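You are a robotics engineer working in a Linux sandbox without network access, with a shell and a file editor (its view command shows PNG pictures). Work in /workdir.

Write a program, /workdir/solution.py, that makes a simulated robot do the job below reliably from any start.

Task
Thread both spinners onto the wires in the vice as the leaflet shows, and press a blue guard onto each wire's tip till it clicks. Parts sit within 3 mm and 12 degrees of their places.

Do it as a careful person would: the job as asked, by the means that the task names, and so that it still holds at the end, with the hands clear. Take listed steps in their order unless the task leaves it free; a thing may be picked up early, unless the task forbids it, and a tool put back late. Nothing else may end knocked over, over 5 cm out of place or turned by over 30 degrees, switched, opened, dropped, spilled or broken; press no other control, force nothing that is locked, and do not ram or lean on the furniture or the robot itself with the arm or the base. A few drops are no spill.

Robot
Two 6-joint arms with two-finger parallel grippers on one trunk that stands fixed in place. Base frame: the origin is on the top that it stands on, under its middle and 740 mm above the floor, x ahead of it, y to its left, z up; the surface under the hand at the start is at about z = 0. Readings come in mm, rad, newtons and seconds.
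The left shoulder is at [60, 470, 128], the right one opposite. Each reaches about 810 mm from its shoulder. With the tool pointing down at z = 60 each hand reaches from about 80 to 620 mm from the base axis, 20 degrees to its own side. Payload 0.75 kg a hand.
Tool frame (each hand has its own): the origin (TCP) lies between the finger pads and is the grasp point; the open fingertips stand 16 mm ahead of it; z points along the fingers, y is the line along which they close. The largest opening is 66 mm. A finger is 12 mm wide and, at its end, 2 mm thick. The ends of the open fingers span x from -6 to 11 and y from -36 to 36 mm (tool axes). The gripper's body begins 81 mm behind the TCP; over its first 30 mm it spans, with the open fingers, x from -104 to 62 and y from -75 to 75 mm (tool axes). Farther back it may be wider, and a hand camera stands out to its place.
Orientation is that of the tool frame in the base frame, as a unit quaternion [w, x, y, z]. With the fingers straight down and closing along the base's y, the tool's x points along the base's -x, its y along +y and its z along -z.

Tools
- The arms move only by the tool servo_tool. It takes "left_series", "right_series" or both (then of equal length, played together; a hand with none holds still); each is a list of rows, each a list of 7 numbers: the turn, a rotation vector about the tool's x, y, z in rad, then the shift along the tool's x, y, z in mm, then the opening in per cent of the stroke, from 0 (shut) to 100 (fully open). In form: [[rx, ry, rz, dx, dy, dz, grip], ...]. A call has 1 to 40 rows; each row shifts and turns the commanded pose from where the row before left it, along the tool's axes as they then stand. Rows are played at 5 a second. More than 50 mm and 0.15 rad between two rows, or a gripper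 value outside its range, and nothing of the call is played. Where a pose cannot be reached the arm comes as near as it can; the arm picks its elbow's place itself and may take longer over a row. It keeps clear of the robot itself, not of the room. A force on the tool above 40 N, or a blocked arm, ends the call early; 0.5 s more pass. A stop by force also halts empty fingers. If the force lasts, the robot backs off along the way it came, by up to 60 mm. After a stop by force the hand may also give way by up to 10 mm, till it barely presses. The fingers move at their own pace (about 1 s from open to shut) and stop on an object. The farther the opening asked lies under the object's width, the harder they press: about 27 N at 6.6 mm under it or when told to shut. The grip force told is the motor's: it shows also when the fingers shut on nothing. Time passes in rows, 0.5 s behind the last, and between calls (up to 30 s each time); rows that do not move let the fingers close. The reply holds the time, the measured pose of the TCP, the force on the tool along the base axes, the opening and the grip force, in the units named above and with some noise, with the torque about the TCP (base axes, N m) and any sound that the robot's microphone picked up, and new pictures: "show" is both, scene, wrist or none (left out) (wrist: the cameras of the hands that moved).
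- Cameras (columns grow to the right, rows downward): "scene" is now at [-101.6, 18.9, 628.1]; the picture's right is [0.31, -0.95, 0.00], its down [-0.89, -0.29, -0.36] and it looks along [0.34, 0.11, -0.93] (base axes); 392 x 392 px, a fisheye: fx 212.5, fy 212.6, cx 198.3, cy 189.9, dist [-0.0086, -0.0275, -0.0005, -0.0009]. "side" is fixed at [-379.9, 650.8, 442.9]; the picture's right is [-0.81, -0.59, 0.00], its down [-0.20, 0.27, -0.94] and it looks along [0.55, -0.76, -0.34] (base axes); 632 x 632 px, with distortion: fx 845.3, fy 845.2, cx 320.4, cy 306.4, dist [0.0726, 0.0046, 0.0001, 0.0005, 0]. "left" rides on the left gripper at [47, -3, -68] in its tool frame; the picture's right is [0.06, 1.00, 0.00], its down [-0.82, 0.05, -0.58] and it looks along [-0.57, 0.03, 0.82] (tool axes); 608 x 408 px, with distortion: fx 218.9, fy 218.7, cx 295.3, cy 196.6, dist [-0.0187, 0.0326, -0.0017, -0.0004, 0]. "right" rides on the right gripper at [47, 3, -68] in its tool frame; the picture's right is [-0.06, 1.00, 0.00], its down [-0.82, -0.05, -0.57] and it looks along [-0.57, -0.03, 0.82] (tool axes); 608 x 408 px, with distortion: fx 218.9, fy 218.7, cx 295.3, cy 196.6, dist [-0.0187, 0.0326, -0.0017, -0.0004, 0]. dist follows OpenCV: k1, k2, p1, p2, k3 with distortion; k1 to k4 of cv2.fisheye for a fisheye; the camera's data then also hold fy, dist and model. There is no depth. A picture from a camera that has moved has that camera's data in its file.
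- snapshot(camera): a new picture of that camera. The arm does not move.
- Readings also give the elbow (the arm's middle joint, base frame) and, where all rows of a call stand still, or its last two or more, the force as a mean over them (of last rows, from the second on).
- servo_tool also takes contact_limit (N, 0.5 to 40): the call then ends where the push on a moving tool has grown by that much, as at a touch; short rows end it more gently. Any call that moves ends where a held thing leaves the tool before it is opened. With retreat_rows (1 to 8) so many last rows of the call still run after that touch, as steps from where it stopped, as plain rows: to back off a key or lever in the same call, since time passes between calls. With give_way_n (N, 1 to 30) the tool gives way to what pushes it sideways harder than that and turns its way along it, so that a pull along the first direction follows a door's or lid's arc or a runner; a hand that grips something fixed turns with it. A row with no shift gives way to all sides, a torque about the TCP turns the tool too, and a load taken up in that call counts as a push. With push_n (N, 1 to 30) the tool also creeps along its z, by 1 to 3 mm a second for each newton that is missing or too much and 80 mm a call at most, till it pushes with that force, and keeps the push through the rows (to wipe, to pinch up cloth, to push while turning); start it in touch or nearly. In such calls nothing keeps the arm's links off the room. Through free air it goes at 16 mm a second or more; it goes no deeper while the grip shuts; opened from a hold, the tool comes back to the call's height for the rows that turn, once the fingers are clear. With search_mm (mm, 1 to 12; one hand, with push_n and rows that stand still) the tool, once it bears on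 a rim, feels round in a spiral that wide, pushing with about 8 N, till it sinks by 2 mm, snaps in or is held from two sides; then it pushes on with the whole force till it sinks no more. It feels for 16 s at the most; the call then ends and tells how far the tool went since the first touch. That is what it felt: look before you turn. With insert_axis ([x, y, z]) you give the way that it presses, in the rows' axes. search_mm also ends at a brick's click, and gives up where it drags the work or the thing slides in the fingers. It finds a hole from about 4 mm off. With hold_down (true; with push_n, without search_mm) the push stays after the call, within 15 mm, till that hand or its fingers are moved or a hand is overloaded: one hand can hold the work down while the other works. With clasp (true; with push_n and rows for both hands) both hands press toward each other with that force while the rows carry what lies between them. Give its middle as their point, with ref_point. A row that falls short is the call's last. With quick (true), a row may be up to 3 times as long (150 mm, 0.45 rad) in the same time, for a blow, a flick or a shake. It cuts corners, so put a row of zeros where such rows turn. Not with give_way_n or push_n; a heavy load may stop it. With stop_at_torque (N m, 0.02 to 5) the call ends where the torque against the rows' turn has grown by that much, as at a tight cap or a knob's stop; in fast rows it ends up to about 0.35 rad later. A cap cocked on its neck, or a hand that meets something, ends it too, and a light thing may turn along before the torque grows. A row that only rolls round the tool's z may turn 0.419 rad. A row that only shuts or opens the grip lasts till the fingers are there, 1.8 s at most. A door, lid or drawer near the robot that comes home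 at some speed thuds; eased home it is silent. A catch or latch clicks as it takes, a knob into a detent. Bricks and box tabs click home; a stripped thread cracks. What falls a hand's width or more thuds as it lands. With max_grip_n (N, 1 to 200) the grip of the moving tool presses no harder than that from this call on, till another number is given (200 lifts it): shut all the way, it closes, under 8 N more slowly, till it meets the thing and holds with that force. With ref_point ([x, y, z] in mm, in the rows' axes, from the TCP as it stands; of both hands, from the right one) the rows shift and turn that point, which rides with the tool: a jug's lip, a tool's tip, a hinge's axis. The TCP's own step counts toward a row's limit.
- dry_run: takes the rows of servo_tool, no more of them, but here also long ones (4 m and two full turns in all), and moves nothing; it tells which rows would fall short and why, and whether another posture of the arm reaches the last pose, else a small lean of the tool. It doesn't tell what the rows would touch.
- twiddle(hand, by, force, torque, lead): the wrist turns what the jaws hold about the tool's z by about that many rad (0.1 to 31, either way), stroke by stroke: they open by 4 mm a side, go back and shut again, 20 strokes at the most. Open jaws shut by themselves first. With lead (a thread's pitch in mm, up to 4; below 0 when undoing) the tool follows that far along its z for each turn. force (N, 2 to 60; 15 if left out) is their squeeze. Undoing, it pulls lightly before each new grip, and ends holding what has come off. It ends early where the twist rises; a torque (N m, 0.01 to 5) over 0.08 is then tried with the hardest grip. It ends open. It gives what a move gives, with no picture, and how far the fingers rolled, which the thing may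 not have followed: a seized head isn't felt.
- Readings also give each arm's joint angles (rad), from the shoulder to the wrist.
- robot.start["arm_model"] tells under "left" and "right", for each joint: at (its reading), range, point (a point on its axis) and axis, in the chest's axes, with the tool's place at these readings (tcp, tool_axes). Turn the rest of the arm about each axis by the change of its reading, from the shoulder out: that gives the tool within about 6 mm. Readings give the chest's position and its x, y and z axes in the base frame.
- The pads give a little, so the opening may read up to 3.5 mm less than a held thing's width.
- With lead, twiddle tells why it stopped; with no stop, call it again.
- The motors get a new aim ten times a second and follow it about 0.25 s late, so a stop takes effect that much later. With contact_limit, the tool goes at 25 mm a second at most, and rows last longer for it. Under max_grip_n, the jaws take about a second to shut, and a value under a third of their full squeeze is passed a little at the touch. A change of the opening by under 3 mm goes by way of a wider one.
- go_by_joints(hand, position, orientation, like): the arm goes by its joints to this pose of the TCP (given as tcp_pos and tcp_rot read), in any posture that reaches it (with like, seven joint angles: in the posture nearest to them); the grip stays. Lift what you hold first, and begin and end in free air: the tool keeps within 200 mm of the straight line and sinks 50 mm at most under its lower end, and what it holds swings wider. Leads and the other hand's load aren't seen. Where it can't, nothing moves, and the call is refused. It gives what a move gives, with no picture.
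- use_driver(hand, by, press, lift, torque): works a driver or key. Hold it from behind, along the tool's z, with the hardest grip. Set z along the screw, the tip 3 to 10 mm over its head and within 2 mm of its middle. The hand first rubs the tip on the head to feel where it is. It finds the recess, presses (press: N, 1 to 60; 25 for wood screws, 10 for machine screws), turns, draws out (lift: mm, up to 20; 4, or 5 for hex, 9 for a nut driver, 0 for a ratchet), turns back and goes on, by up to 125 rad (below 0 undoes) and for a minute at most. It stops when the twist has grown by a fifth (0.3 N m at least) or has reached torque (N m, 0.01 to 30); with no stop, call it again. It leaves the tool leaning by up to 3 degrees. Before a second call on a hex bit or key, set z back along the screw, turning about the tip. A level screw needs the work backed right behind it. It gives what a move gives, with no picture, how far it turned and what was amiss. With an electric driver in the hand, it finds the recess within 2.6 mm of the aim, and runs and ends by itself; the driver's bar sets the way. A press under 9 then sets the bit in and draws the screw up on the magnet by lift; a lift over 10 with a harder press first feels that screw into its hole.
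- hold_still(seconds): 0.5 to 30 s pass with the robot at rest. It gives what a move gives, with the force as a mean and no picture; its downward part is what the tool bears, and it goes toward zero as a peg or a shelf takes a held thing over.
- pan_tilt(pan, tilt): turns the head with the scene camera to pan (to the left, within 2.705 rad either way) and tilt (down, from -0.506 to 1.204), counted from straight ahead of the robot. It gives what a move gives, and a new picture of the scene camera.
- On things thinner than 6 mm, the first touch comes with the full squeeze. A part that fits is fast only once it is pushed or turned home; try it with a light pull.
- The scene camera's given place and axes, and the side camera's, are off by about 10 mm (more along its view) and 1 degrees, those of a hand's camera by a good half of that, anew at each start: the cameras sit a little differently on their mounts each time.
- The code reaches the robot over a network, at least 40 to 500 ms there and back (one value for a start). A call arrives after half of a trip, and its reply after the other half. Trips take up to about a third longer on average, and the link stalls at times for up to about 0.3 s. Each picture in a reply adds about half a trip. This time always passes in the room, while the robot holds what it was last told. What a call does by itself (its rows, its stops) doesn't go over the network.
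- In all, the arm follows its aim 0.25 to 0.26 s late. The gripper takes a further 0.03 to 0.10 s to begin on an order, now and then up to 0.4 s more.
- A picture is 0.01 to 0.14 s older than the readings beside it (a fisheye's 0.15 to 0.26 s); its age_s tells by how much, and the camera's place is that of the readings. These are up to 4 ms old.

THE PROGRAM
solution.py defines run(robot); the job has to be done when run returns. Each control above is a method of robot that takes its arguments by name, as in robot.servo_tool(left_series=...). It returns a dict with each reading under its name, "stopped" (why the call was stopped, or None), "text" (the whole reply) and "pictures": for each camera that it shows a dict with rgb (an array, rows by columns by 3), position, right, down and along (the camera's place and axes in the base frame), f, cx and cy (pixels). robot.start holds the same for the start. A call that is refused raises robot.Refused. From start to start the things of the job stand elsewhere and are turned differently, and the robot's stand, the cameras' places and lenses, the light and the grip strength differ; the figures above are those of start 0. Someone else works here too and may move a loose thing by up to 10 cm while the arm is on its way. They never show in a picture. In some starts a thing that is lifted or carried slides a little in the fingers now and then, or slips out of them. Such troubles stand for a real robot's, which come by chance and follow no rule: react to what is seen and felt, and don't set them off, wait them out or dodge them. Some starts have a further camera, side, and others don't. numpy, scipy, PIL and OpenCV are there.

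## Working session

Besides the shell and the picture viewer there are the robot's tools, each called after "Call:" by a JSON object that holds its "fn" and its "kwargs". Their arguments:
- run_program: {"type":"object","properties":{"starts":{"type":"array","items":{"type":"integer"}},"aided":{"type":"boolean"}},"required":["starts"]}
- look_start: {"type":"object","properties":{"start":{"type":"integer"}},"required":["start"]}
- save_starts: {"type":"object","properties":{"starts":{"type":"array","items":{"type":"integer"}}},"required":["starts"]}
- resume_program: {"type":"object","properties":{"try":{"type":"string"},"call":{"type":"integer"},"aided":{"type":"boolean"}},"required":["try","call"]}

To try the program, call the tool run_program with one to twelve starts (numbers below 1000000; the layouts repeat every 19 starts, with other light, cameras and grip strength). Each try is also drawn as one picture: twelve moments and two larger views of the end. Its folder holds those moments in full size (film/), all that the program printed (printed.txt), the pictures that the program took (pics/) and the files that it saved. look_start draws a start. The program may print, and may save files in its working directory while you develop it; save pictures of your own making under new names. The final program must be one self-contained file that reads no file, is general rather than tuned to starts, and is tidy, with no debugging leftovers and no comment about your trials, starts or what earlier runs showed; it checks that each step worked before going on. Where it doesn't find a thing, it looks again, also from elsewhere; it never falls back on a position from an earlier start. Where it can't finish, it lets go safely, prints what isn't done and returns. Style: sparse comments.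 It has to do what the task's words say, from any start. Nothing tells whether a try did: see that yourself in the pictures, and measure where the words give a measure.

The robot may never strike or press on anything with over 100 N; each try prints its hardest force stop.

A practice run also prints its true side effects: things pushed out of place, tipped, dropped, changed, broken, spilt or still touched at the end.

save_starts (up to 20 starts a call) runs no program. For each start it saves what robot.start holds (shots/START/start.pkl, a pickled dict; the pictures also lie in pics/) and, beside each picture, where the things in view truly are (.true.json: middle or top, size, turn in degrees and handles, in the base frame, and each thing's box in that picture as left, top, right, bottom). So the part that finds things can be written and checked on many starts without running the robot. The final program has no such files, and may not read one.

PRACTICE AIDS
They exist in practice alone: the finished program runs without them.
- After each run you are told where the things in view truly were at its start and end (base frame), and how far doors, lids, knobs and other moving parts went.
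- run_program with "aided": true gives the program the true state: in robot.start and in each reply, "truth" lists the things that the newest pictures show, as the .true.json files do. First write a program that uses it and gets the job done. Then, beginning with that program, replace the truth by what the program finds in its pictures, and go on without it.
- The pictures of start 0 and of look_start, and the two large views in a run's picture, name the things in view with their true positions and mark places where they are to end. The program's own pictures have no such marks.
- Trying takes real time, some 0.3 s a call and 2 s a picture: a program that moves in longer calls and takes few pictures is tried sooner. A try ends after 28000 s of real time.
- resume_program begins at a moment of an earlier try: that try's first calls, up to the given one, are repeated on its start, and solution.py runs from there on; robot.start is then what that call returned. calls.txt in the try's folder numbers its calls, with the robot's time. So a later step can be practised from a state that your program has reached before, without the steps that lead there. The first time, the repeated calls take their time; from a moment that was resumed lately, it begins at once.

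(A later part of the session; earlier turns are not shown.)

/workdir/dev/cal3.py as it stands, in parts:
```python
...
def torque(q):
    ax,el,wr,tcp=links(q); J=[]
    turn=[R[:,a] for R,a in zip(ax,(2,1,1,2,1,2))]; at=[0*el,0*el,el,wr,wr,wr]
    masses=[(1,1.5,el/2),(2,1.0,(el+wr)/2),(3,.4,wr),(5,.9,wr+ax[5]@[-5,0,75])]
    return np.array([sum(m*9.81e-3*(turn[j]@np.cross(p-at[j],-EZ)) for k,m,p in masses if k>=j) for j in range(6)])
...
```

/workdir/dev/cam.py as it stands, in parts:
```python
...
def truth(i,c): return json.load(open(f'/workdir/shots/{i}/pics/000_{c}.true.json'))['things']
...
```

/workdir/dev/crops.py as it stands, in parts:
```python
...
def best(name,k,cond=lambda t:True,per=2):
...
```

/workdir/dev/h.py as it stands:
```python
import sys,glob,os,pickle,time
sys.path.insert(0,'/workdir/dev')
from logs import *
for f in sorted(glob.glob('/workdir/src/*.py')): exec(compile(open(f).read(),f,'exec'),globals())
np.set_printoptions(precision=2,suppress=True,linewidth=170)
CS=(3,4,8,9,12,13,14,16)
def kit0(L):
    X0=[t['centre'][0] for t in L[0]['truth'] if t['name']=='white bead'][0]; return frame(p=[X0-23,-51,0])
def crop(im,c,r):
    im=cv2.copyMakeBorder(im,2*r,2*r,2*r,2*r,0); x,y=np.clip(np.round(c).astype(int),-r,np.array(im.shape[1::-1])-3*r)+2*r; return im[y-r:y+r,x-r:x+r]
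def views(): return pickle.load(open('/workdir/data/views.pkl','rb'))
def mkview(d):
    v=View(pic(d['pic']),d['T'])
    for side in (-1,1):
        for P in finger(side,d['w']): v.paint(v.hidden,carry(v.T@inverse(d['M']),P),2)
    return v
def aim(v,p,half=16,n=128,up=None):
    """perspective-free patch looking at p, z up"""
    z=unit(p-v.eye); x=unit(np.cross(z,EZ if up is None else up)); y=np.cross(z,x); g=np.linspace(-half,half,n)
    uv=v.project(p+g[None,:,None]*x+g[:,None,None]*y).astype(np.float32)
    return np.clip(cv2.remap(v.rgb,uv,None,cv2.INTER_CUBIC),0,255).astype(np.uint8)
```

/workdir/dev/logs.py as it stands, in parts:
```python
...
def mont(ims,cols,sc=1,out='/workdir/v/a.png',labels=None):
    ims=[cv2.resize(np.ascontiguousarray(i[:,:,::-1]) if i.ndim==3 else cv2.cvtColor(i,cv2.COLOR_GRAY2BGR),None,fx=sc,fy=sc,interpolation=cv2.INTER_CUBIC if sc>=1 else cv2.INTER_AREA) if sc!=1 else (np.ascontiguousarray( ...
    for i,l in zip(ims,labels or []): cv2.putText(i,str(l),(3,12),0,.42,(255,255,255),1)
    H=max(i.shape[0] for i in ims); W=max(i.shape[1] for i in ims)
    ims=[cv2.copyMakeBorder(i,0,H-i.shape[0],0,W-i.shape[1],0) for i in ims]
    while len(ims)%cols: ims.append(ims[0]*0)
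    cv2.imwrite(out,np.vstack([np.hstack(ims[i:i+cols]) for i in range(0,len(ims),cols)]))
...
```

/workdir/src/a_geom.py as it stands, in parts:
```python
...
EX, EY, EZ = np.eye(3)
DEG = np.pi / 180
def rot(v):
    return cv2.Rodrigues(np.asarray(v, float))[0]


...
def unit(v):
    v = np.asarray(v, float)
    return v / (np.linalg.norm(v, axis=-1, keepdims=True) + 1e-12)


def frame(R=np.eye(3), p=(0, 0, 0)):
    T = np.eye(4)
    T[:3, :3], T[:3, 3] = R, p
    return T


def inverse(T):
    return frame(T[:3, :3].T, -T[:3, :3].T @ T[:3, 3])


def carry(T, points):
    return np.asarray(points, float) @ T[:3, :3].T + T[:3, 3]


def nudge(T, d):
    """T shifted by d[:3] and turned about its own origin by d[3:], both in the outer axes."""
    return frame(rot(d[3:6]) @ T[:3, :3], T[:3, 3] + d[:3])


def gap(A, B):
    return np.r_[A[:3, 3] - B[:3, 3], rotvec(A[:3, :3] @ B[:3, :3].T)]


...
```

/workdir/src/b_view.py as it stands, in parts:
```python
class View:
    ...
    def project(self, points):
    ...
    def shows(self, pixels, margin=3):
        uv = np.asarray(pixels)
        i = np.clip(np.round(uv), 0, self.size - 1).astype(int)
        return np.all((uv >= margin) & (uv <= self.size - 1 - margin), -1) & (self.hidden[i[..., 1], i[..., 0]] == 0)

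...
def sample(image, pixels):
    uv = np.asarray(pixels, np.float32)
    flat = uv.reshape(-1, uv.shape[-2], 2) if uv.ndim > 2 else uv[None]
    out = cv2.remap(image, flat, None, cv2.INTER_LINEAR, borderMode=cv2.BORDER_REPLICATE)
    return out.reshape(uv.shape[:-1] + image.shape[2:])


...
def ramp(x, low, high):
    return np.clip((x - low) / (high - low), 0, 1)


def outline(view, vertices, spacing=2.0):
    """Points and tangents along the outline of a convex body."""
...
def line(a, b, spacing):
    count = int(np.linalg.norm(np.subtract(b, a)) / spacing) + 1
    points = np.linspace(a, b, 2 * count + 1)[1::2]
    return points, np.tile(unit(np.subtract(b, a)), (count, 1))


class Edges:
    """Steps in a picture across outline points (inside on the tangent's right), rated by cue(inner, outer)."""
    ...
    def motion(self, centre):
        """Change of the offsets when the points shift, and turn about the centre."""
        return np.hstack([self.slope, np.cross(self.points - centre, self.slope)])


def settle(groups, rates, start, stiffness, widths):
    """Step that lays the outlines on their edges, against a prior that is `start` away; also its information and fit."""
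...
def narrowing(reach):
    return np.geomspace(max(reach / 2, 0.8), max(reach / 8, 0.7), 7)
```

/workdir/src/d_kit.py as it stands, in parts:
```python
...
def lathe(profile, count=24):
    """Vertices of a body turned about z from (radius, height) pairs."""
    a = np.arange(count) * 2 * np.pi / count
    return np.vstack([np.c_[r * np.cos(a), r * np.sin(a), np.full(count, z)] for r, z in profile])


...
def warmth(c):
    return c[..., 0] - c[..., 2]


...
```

View /workdir/v/a.png

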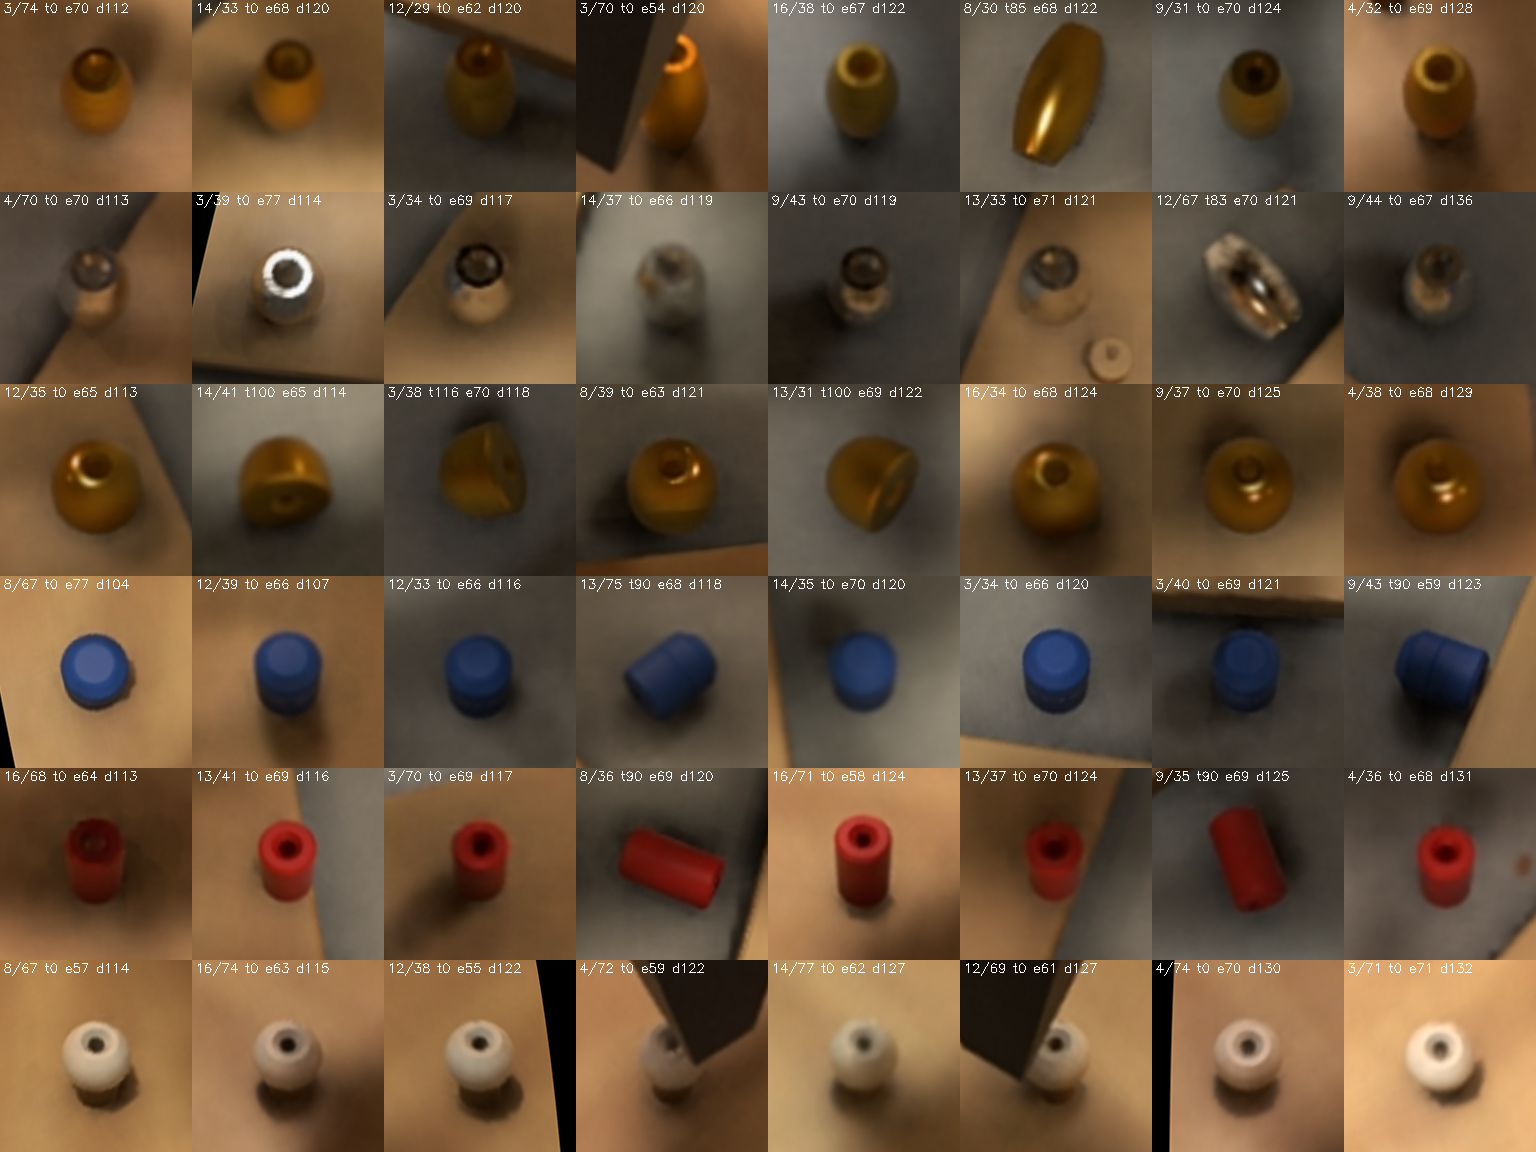

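```bash
cd /workdir && cat > dev/crops2.py <<'E'
from dev.crops import *
ims=[];lab=[]
for name in ('brass twin blade','silver twin blade'):
    for dist,d,t in best(name,12,per=2)+best(name,3,lambda t:t['tilt']>5,3):
        v=mkview(d); ims.append(aim(v,t['p'],30,300)); lab.append('%d/%d t%d yaw%d e%d az%d d%d'%(d['st'],d['n'],t['tilt'],t['yaw'],np.degrees(np.arcsin(unit(v.eye-t['p'])[2])),np.degrees(np.arctan2(*(v.eye-t['p'])[1::-1])),dist))
mont(ims,6,.87,labels=lab)
print({(d['st'],t['name'][:5]):(t['centre'],t['size'],t['tilt'],t['foot_top_z']) for d in VS for t in d['truth'] if 'blade' in t['name']})
E
python3 -m dev.crops2
```

```text
{(3, 'silve'): ([143.0, -296.0, 15.0], [49.0, 11.0, 12.0], 0, [9.0, 21.0]), (3, 'brass'): ([377.0, -219.0, 6.0], [49.0, 11.0, 12.0], 0, [0.0, 12.0]), (4, 'silve'): ([186.0, -351.0, 15.0], [49.0, 11.0, 12.0], 0, [9.0, 21.0]), (4, 'brass'): ([256.0, -235.0, 15.0], [49.0, 11.0, 12.0], 97, [8.0, 22.0]), (8, 'silve'): ([349.0, 125.0, 6.0], [49.0, 11.0, 12.0], 0, [0.0, 12.0]), (8, 'brass'): ([316.0, -312.0, 15.0], [49.0, 11.0, 12.0], 0, [9.0, 21.0]), (9, 'silve'): ([295.0, -359.0, 15.0], [49.0, 11.0, 12.0], 0, [9.0, 21.0]), (9, 'brass'): ([456.0, -204.0, 6.0], [49.0, 11.0, 12.0], 0, [0.0, 12.0]), (12, 'silve'): ([271.0, -235.0, 15.0], [49.0, 11.0, 12.0], 0, [9.0, 21.0]), (12, 'brass'): ([325.0, -36.0, 6.0], [49.0, 11.0, 12.0], 0, [0.0, 12.0]), (13, 'silve'): ([318.0, -281.0, 15.0], [49.0, 11.0, 12.0], 0, [9.0, 21.0]), (13, 'brass'): ([475.0, -231.0, 6.0], [49.0, 11.0, 12.0], 0, [0.0, 12.0]), (14, 'silve'): ([342.0, 69.0, 7.0], [49.0, 11.0, 12.0], 25, [-6.0, 20.0]), (14, 'brass'): ([186.0, -205.0, 16.0], [49.0, 11.0, 12.0], 25, [6.0, 26.0]), (16, 'silve'): ([321.0, -228.0, 15.0], [49.0, 11.0, 12.0], 0, [9.0, 21.0]), (16, 'brass'): ([233.0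, -368.0, 8.0], [49.0, 11.0, 12.0], 31, [-3.0, 20.0])}
```

View /workdir/v/a.png

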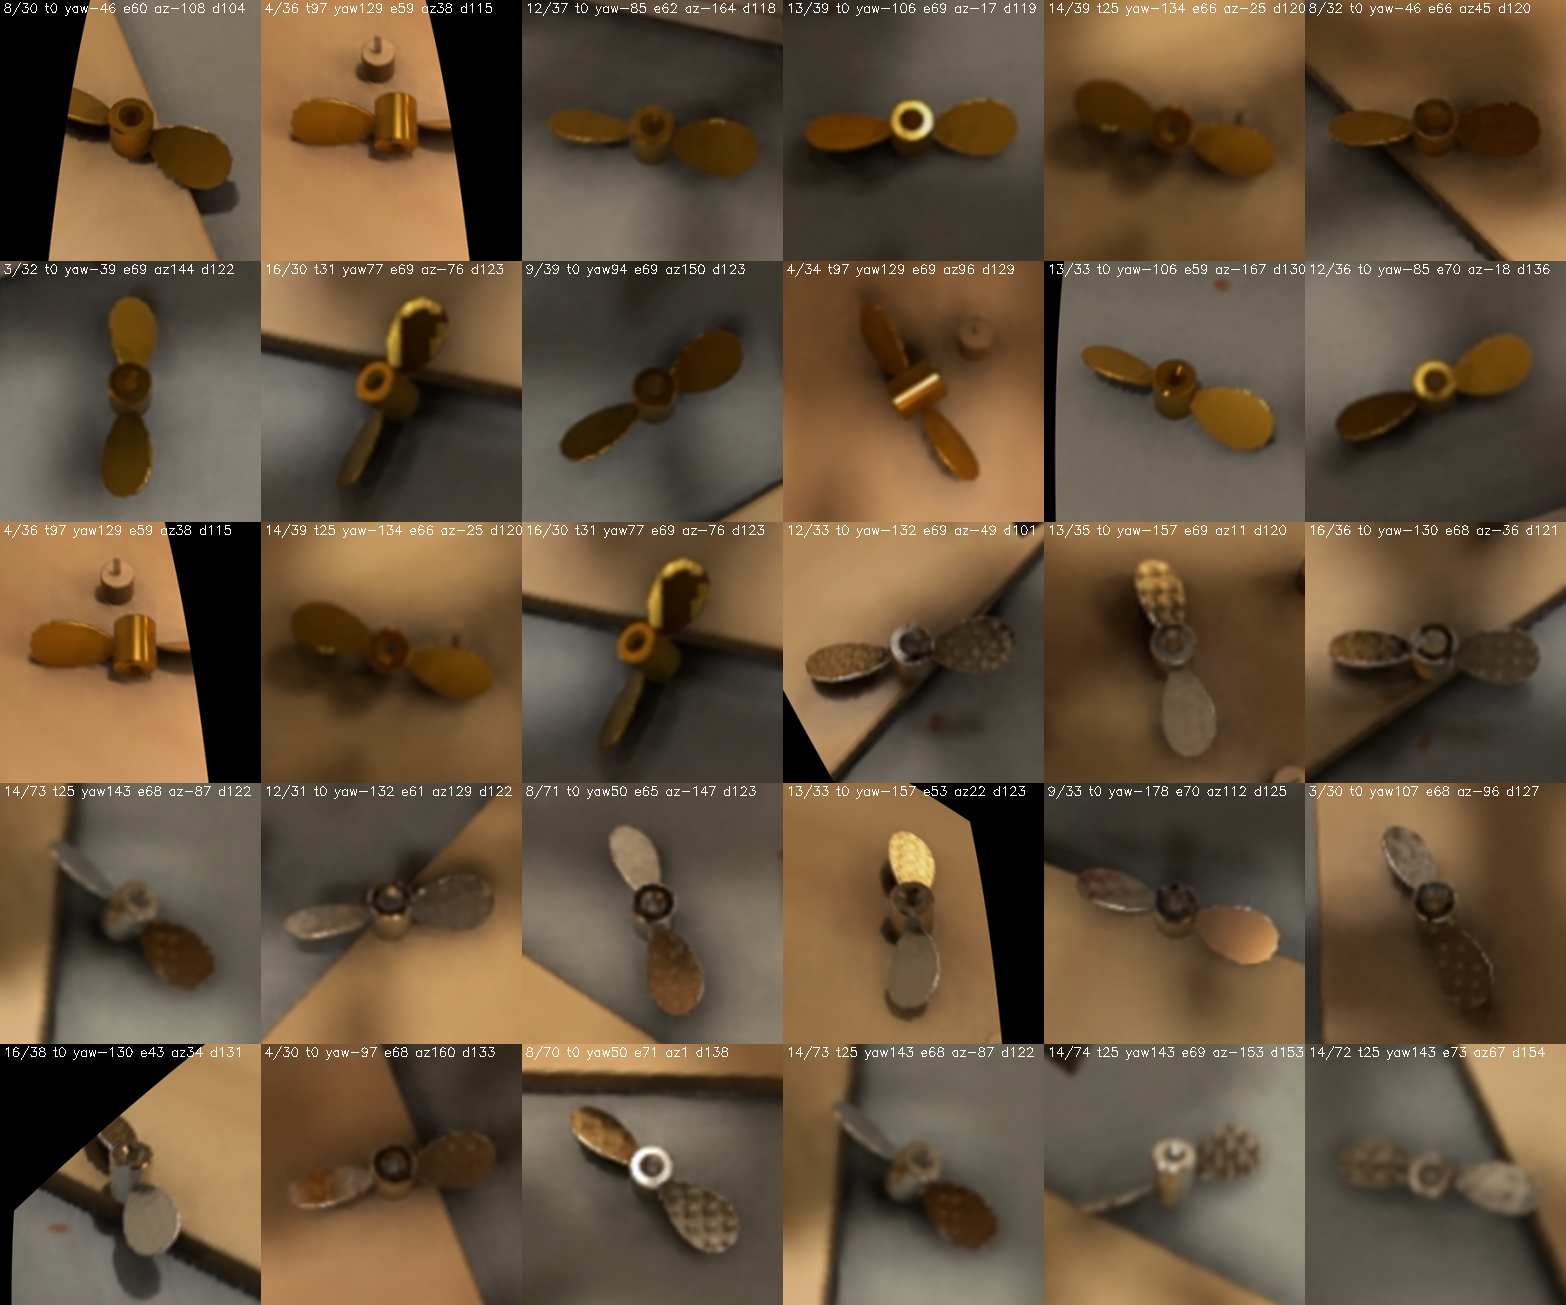

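```bash
cd /workdir && cat > dev/shape.py <<'E'
from dev.crops import *
PRO={'sleeve':[(4.7,-9),(5,-8),(5,8),(4.7,9)],
'brass spinner body':[(4.5,-13),(5.8,-9),(6.7,-4.5),(7,0),(6.7,4.5),(5.8,9),(4.5,13)],
'silver spinner body':[(4.5,-10),(5.8,-7),(6.7,-3.5),(7,0),(6.7,3.5),(5.8,7),(4.5,10)],
'bell':[(9,-6.5),(9,-4),(8.5,-1),(7.5,2),(6,4.7),(4.3,6.5)],
'guard':[(5.7,-8),(6,-6),(6,0),(6,5),(5.2,7),(4,8)],
'bead':[(4.2,-5),(5.5,-3.4),(6.3,-1.6),(6.5,0),(6.3,1.6),(5.5,3.4),(4.2,5)]}
def pose0(t):
    return [frame(rot(EZ*a)@rot(EY*t['tilt']*DEG),t['p']) for a in (np.arange(12)*np.pi/6 if t['tilt']>5 else [0])]
def fitpose(Vs,T,P,reaches):
    T0=T
    for reach in reaches:
        G=[g for g in (Edges(v,*outline(v,carry(T,P),1.5),any_step,reach) for v in Vs) if g.count]
        s,I,f=settle(G,[g.motion(T[:3,3]) for g in G],gap(T0,T),np.diag(np.array([1,1,.4,*([.2,.2,.3] if abs(T0[2,2])<.9 else [.005]*3)])**-2.),narrowing(reach)); T=nudge(T,s)
    return T,f.mean()
for key,pro in PRO.items():
    pro=np.array(pro,float); inst={}
    for name in {t['name'] for d in VS for t in d['truth'] if key in t['name']}:
        for dist,d,t in best(name,60 if key!='bead' else 25,per=7):
            if dist<230: inst.setdefault((d['st'],tuple(t['centre'])),[t,[]])[1].append(mkview(d))
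    TT={k:max((fitpose(Vs,T,lathe(pro),(5,3,2)) for T in pose0(t)),key=lambda a:a[1])[0] for k,(t,Vs) in inst.items()}
    n=len(pro); p0=pro.copy()
    for it in range(5):
        A=np.eye(n+2)*3;b=np.r_[(p0-pro)[:,0],(p0-pro)[[0,-1],1]]*3;F=[]
        for k,(t,Vs) in inst.items():
            TT[k],f=fitpose(Vs,TT[k],lathe(pro),(2,)); T=TT[k]; F.append(f)
            G=[g for g in (Edges(v,*outline(v,carry(T,lathe(pro)),1.5),any_step,2) for v in Vs) if g.count]
            for g in G:
                Q=carry(inverse(T),g.points); sl=g.slope@T[:3,:3]; rad=(unit(Q*[1,1,0])*sl).sum(1)
                J=np.c_[np.array([np.interp(Q[:,2],pro[:,1],e)*rad for e in np.eye(n)]).T,np.interp(Q[:,2],pro[:,1],np.eye(n)[0])*sl[:,2],np.interp(Q[:,2],pro[:,1],np.eye(n)[-1])*sl[:,2]]
                near=g.strength*np.exp(-.5*(g.offset/.8)**2); tt=near.sum(1); w=tt/(tt+.15)*(3 if t['tilt']>5 else 1); m=(near*g.offset).sum(1)/(tt+1e-9); A+=J.T@(J*w[:,None]); b+=J.T@(w*m)
        s=np.linalg.solve(A,b); pro[:,0]+=s[:n]; pro[[0,-1],1]+=s[n:]
    print(key,len(inst),np.mean(F).round(2),np.min(F).round(2),pro.round(1).tolist())
    print('   ',[(k[0],t['tilt'],round(np.degrees(np.arccos(TT[k][2,2]))),(TT[k][:3,3]-t['p']).round(1).tolist()) for k,(t,Vs) in inst.items() if t['tilt']>5],np.std([TT[k][:3,3]-t['p'] for k,(t,Vs) in inst.items()],0),np.mean([TT[k][:3,3]-t['p'] for k,(t,Vs) in inst.items()],0))
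# blades
X=np.array([4.5,7,10,13,16,19,21.5,23.5,24.4]); W=np.array([1.8,3.9,5.4,6.3,6.7,6.2,5,2.9,.8]); pitch=.6
def wing(k,W,pitch): return np.array([[k*x,k*s*w*np.cos(pitch)-k*e*np.sin(pitch),s*w*np.sin(pitch)+e*np.cos(pitch)] for x,w in zip(X,W) for s in (-1,1) for e in (-.4,.4)])
inst={}
for name in ('brass twin blade','silver twin blade'):
    for dist,d,t in best(name,60,per=7):
        if dist<200 and t['tilt']==0: inst.setdefault((d['st'],tuple(t['centre'])),[t,[]])[1].append(mkview(d))
for sg in (1,-1):
  w,pitch,hr=W.copy(),.6*sg,4.7; TT={k:frame(rot(EZ*t['yaw']*DEG),t['p']) for k,(t,Vs) in inst.items()}
  for it in range(6):
    n=len(X); A=np.eye(n+2)*3;b=np.zeros(n+2);F=[]
    for k,(t,Vs) in inst.items():
        T=TT[k]; G=[];JJ=[]
        for v in Vs:
            for kk in (-1,0,1):
                g=Edges(v,*outline(v,carry(T,wing(kk,w,pitch) if kk else lathe([(hr,-6),(hr,6)])),1.5),any_step,3)
                if not g.count: continue
                Q=carry(inverse(T),g.points); sl=g.slope@T[:3,:3]; J=np.zeros((g.count,n+2))
                if kk:
                    d=np.array([0,kk*np.cos(pitch),np.sin(pitch)]); J[:,:n]=np.array([np.interp(abs(Q[:,0]),X,e)*np.sign(Q@d)*(sl@d) for e in np.eye(n)]).T; J[:,n]=(np.cross(EX*kk,Q)*sl).sum(1)
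                else: J[:,n+1]=(unit(Q*[1,1,0])*sl).sum(1)
                G.append(g);JJ.append(J)
        s,I,f=settle(G,[g.motion(T[:3,3]) for g in G],np.zeros(6),np.diag(np.array([1,1,.1,.005,.005,.1])**-2.),narrowing(3)); F.append(f.mean())
        for g,J in zip(G,JJ):
            off=g.offset-(g.motion(T[:3,3])@s)[:,None]; near=g.strength*np.exp(-.5*(off/.9)**2); tt=near.sum(1); ww=tt/(tt+.15); m=(near*off).sum(1)/(tt+1e-9); A+=J.T@(J*ww[:,None]); b+=J.T@(ww*m)
        TT[k]=nudge(T,s)
    s=np.linalg.solve(A,b); w=w+s[:n]; pitch+=s[n]; hr+=s[n+1]
  print(np.mean(F),w,pitch,hr)
E
time python3 -m dev.shape
```

```text
sleeve 16 0.84 0.67 [[4.7, -8.8], [5.1, -8.0], [5.1, 8.0], [4.9, 8.6]]
    [(8, 90, 89, [-0.2, 0.4, -0.7]), (9, 90, 90, [0.4, -0.7, 0.5])] [0.18 0.37 0.44] [-0.01 -0.18  0.17]
brass spinner body 8 0.71 0.62 [[4.4, -12.5], [5.7, -9.0], [6.6, -4.5], [6.8, 0.0], [6.6, 4.5], [5.5, 9.0], [4.3, 13.0]]
    [(8, 85, 91, [-0.0, -0.6, 1.2])] [0.25 0.34 1.05] [-0.01 -0.41 -0.23]
silver spinner body 9 0.49 0.34 [[4.0, -10.2], [5.1, -7.0], [6.2, -3.5], [6.8, 0.0], [6.6, 3.5], [5.6, 7.0], [4.7, 9.5]]
    [(12, 83, 78, [0.1, -0.2, 0.3])] [0.53 0.82 0.43] [ 0.26  0.21 -0.  ]
bell 8 0.79 0.62 [[8.7, -6.5], [8.7, -4.0], [8.5, -1.0], [7.7, 2.0], [6.1, 4.7], [3.7, 6.4]]
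    [(14, 100, 98, [0.1, -1.3, 1.5]), (3, 116, 114, [0.5, -0.5, 1.4]), (13, 100, 100, [-0.1, -0.3, 0.6])] [0.28 0.44 0.79] [-0.06 -0.29  0.43]
guard 10 0.88 0.79 [[5.7, -7.7], [6.2, -6.0], [5.9, 0.0], [6.2, 5.0], [4.7, 7.0], [3.9, 7.7]]
    [(13, 90, 89, [0.6, -0.4, 0.3]), (9, 90, 91, [0.2, 0.3, 0.3])] [0.27 0.21 0.31] [-0.04 -0.09 -0.03]
bead 57 0.78 0.53 [[4.3, -5.0], [5.5, -3.4], [6.1, -1.6], [6.4, 0.0], [6.2, 1.6], [5.4, 3.4], [4.6, 4.6]]
    [] [0.29 0.29 0.65] [ 0.08  0.06 -0.2 ]
0.6574120556520827 [ 1.68  3.62  5.21  6.05  6.46  6.22  5.11  3.03 -1.83] 0.5847306429403943 4.680815486610928
0.5000255117264828 [ 1.59  3.31  4.73  5.3   5.57  5.46  4.43  2.6  -1.25] 0.19002661758824269 4.670462766985044
real	0m27.904s
user	0m23.774s
sys	0m4.237s
```

```bash
cd /workdir
cat > dev/fr.py <<'E'
from dev.cal3 import *
ALL={j:[] for j in range(6)}
for (st,h),d in O.items():
    obs=sorted(d['obs'],key=lambda o:o['n']); E=np.array([o['qc']-o['q'] for o in obs])[1:]*1e3; Tq=np.array([torque(o['q']) for o in obs])[1:]
    Dq=np.array([b['qc']-a['qc'] for a,b in zip(obs,obs[1:])]); S=np.array([o['qc']-o['qprev'] for o in obs])[1:]
    row=[]
    for j in range(6):
        m=np.abs(S[:,j])>.006; s=np.sign(S[m,j]); X=np.c_[np.ones(m.sum()),Tq[m,j],s,s*np.abs(Tq[m,j])]; y=E[m,j]
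        c=np.linalg.solve(X.T@X+np.eye(4)*.05,X.T@y); row.append(np.r_[c,(y-X@c).std()]); ALL[j].append(row[-1])
for j in range(6): print(j,np.mean(ALL[j],0),np.std(ALL[j],0))
d=O[3,'right']; obs=sorted(d['obs'],key=lambda o:o['n'])
for o in obs[8:26]: print((o['qc']-o['qprev'])*1e3,(o['qc']-o['q'])*1e3,torque(o['q'])[1:5])
E
python3 -m dev.fr
```

```text
0 [-0.67  0.    3.62  0.    3.36] [0.89 0.   1.35 0.   0.94]
1 [-1.52 -1.61  1.84  0.99  3.95] [2.71 0.41 2.64 0.35 1.22]
2 [ 1.98 -2.5  -2.17  2.23  5.8 ] [12.83  2.52  9.15  1.88  1.79]
3 [  0.82 -10.4    2.09   5.25   2.48] [1.43 5.19 1.53 4.54 1.34]
4 [ 0.95 -9.03  2.38  1.09  4.2 ] [0.97 5.03 1.05 5.61 0.94]
5 [-0.31 -0.08  6.01  0.01  4.25] [1.55 0.34 0.97 0.1  0.98]
[ -37.78    9.41   -0.72    2.88   -0.05 -145.93] [ -1.32  -6.32 -11.63  -0.88   2.45  -4.06] [ 8.88  5.29  0.   -0.01]
[ -20.61  -22.49   24.89   10.99   -7.26 -144.66] [ -2.01 -19.12  -5.5    0.55   1.99  -5.71] [ 6.4   5.27 -0.15 -0.01]
[ 35.27  49.94 -68.42 -15.67  -0.7  145.66] [ -1.3  -15.01 -10.54  -0.26  -1.84   8.31] [11.1   5.42  0.01  0.17]
[ 17.8  -18.64  23.53 -12.65  15.06 139.85] [  3.   -20.45 -13.88  -1.91   9.63   7.8 ] [ 9.24  5.25  0.15 -0.04]
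[-97.74 -38.55  52.2   27.1  -18.58 -20.5 ] [  2.5  -20.57  -1.6   -0.98  -5.26  -1.78] [ 7.62  5.28  0.06 -0.02]
[  26.02   -9.62   17.6    -0.43   -0.96 -104.15] [  5.78 -17.65  -3.36  -2.46  -1.38  -2.32] [ 5.94  5.19  0.01 -0.06]
[   9.36    4.94   -6.57    7.77 -103.3    48.3 ] [ 11.18  -2.47 -18.58  -3.71  -4.88  12.16] [ 6.37  5.53 -0.01  0.28]
[-57.2  -25.53  17.93 -19.66  24.24  71.73] [-2.88 -5.81 -8.48 -4.51 -1.43 10.2 ] [4.01 5.47 0.14 0.17]
[   0.     11.7    95.58   -2.25 -102.53   31.91] [  1.96 -12.16   6.11  -2.42   1.58  12.5 ] [ 8.35  4.99  0.22 -0.05]
[ -83.85  -20.99   28.16   32.61  -25.93 -149.46] [ -5.47 -25.95  -0.18   4.58  -1.11  -4.8 ] [7.16 5.38 0.07 0.09]
[  15.87  -19.61   32.65    5.73   -7.42 -118.32] [-0.69 -7.79 -4.04  1.63  1.81 -9.95] [ 3.21  5.16 -0.07 -0.02]
[ -5.04   0.69  12.13 -61.52 -32.02 129.41] [-6.01 -1.62 -1.78 -2.29 -1.76  7.81] [ 3.16  4.98  0.25 -0.25]
[   0.     -1.96  128.29    3.76 -122.45   31.36] [ 6.64 -3.56 -8.22  1.89  8.75  8.05] [ 8.66  5.17  0.2  -0.09]
[   0.      0.05  100.32    0.03 -100.32   -3.3 ] [  0.88 -20.29  -9.4    2.07   8.08   2.23] [ 6.87  5.23  0.02 -0.02]
[   3.77  -13.34   23.39   -1.03   -9.83 -130.88] [ 6.36 -8.72 -3.53 -0.57  0.81  6.05] [ 2.42  4.76 -0.03 -0.04]
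[  0.     4.28   4.68   0.    -8.96 134.77] [-1.32  5.41 -6.06 -0.21 -2.46 13.34] [ 2.65  4.51 -0.01  0.04]
[-32.57  44.88 -57.16   0.    12.28  95.05] [  4.51  -5.42 -12.23   2.09  -2.93  14.21] [8.72 4.86 0.04 0.01]
[  0.    23.14  26.35   0.   -49.49 123.51] [ 4.26 -3.13 -2.06 -2.08  0.59 17.  ] [8.88 4.66 0.04 0.01]
```

```bash
cd /workdir && python3 -c "
from dev.h import *
import cam
im=np.zeros((460,900,3),np.uint8); cv2.rectangle(im,(450-310,230-105),(450+310,230+105),(90,70,40),-1); cv2.rectangle(im,(450-85,245),(450+85,315),(40,70,70),-1); cv2.line(im,(450-195,45),(450+225,45),(255,255,255),2)
A=[]
for i in range(19):
    T={}
    for c in ('side','scene','left','right'):
        for t in cam.truth(i,c): T[t['name'],tuple(t['centre'])]=t
    X0=[t['centre'][0] for t in T.values() if t['name']=='white bead'][0]; n=0
    for t in T.values():
        if 'bead' in t['name']: continue
        u,v=t['centre'][0]-X0+23,t['centre'][1]+51; A.append((u,v)); n+=1
        cv2.circle(im,(int(450-v),int(230-u)),4,(0,255,0) if t['tilt']<5 else (255,0,255),-1)
    print(i,X0,n,end='; ')
A=np.array(A); print(A.min(0),A.max(0)); mont([im],1)
"
```

```text
0 193.0 8; 1 243.0 8; 2 243.0 8; 3 243.0 8; 4 243.0 8; 5 293.0 8; 6 243.0 8; 7 243.0 8; 8 243.0 8; 9 343.0 8; 10 243.0 8; 11 243.0 8; 12 193.0 8; 13 343.0 8; 14 243.0 8; 15 293.0 8; 16 243.0 8; 17 243.0 8; 18 243.0 8; [-147. -350.] [178. 334.]
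```

View /workdir/v/a.png

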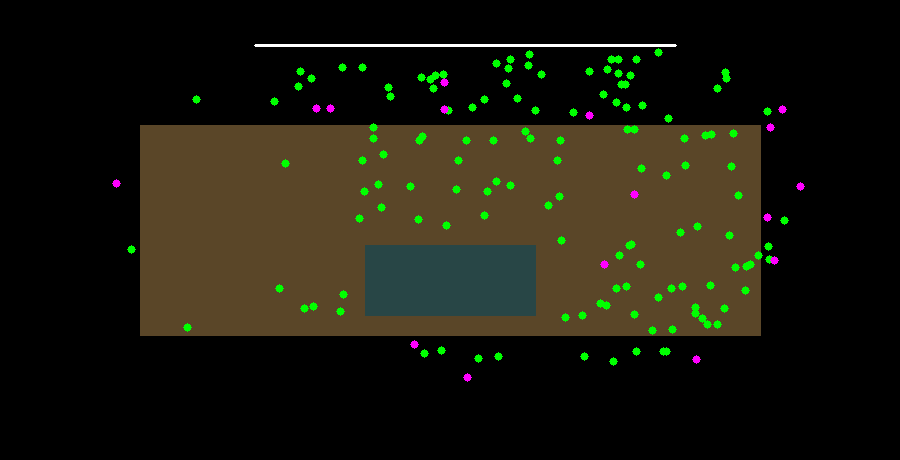

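```bash
cd /workdir && cat > dev/leaf.py <<'E'
from dev.h import *
VS=views()
def geo(s):
    u0,a,vl,vr,H=s; d=np.array([np.cos(a),0,np.sin(a)]); A=np.array([u0,vr,1.]); B=np.array([u0,vl,1.])
    C=[A,B,B+d*H,A+d*H]; return np.vstack([np.linspace(a,b,40)[1:-1] for a,b in zip(C,C[1:]+C[:1])]),np.vstack([np.tile(unit(b-a),(38,1)) for a,b in zip(C,C[1:]+C[:1])])
cue=lambda i,o: ramp((i-o).mean(-1),.1,.4)*ramp(warmth(i),.7,.5)
ims=[]
for st in CS:
    Vs=[mkview(d) for d in VS if d['st']==st]; s=np.array([185,60*DEG,195,-225,297.])
    for reach in (10,6,4,3,2):
        P,t=geo(s); G=[];J=[]
        for v in Vs:
            g=Edges(v,P,t,cue,reach)
            if g.count:
                seen=v.shows(v.project(P)); G.append(g); J.append(np.array([(((geo(s+e*1e-4)[0]-P)/1e-4)[seen]*g.slope).sum(1) for e in np.eye(5)]).T)
        d,I,f=settle(G,J,np.zeros(5),np.diag(np.array([10,.1,10,10,10])**-2.),narrowing(reach)); s=s+d
    print(st,s*[1,57.3,1,1,1],f.mean())
    if st in (3,9,12,16):
        gx,gy=np.meshgrid(np.arange(600,-650,-1.7),np.arange(400,-260,-1.7)); P=np.stack([gy,gx,0*gx],-1); acc=[]
        for v in Vs:
            uv=v.project(P); ok=v.shows(uv)&(np.linalg.norm(P-v.eye,axis=-1)<2*v.eye[2]); acc.append(np.where(ok[...,None],sample(v.rgb,uv),np.nan))
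        im=np.nan_to_num(np.nanmedian(acc,0)).astype(np.uint8)
        for y in range(-600,601,100): c=int((600-y)/1.7); cv2.line(im,(c,0),(c,8),(255,255,0),1); cv2.putText(im,str(y),(c-12,20),0,.35,(255,255,0),1)
        for x in range(-200,401,100): c=int((400-x)/1.7); cv2.line(im,(0,c),(8,c),(255,255,0),1); cv2.putText(im,str(x),(10,c+3),0,.35,(255,255,0),1)
        ims.append(im)
mont(ims,2)
E
python3 -W ignore -m dev.leaf
```

```text
3 [ 210.84   63.95  185.24 -237.47  288.09] 0.3282267401730596
4 [ 176.69   58.75  187.07 -227.24  312.6 ] 0.23222160558926247
8 [ 213.24   62.68  213.92 -206.92  298.63] 0.4114671371920053
9 [ 205.93   63.64  198.3  -222.55  292.41] 0.21442217016058757
12 [ 193.07   62.37  191.66 -229.95  298.02] 0.48648759623789095
13 [ 204.12   57.92  188.28 -231.77  317.63] 0.28005477153048985
14 [ 180.98   62.78  203.45 -219.46  297.12] 0.41696304202094925
16 [ 207.37   63.12  203.19 -217.72  295.97] 0.43546696534310725
```

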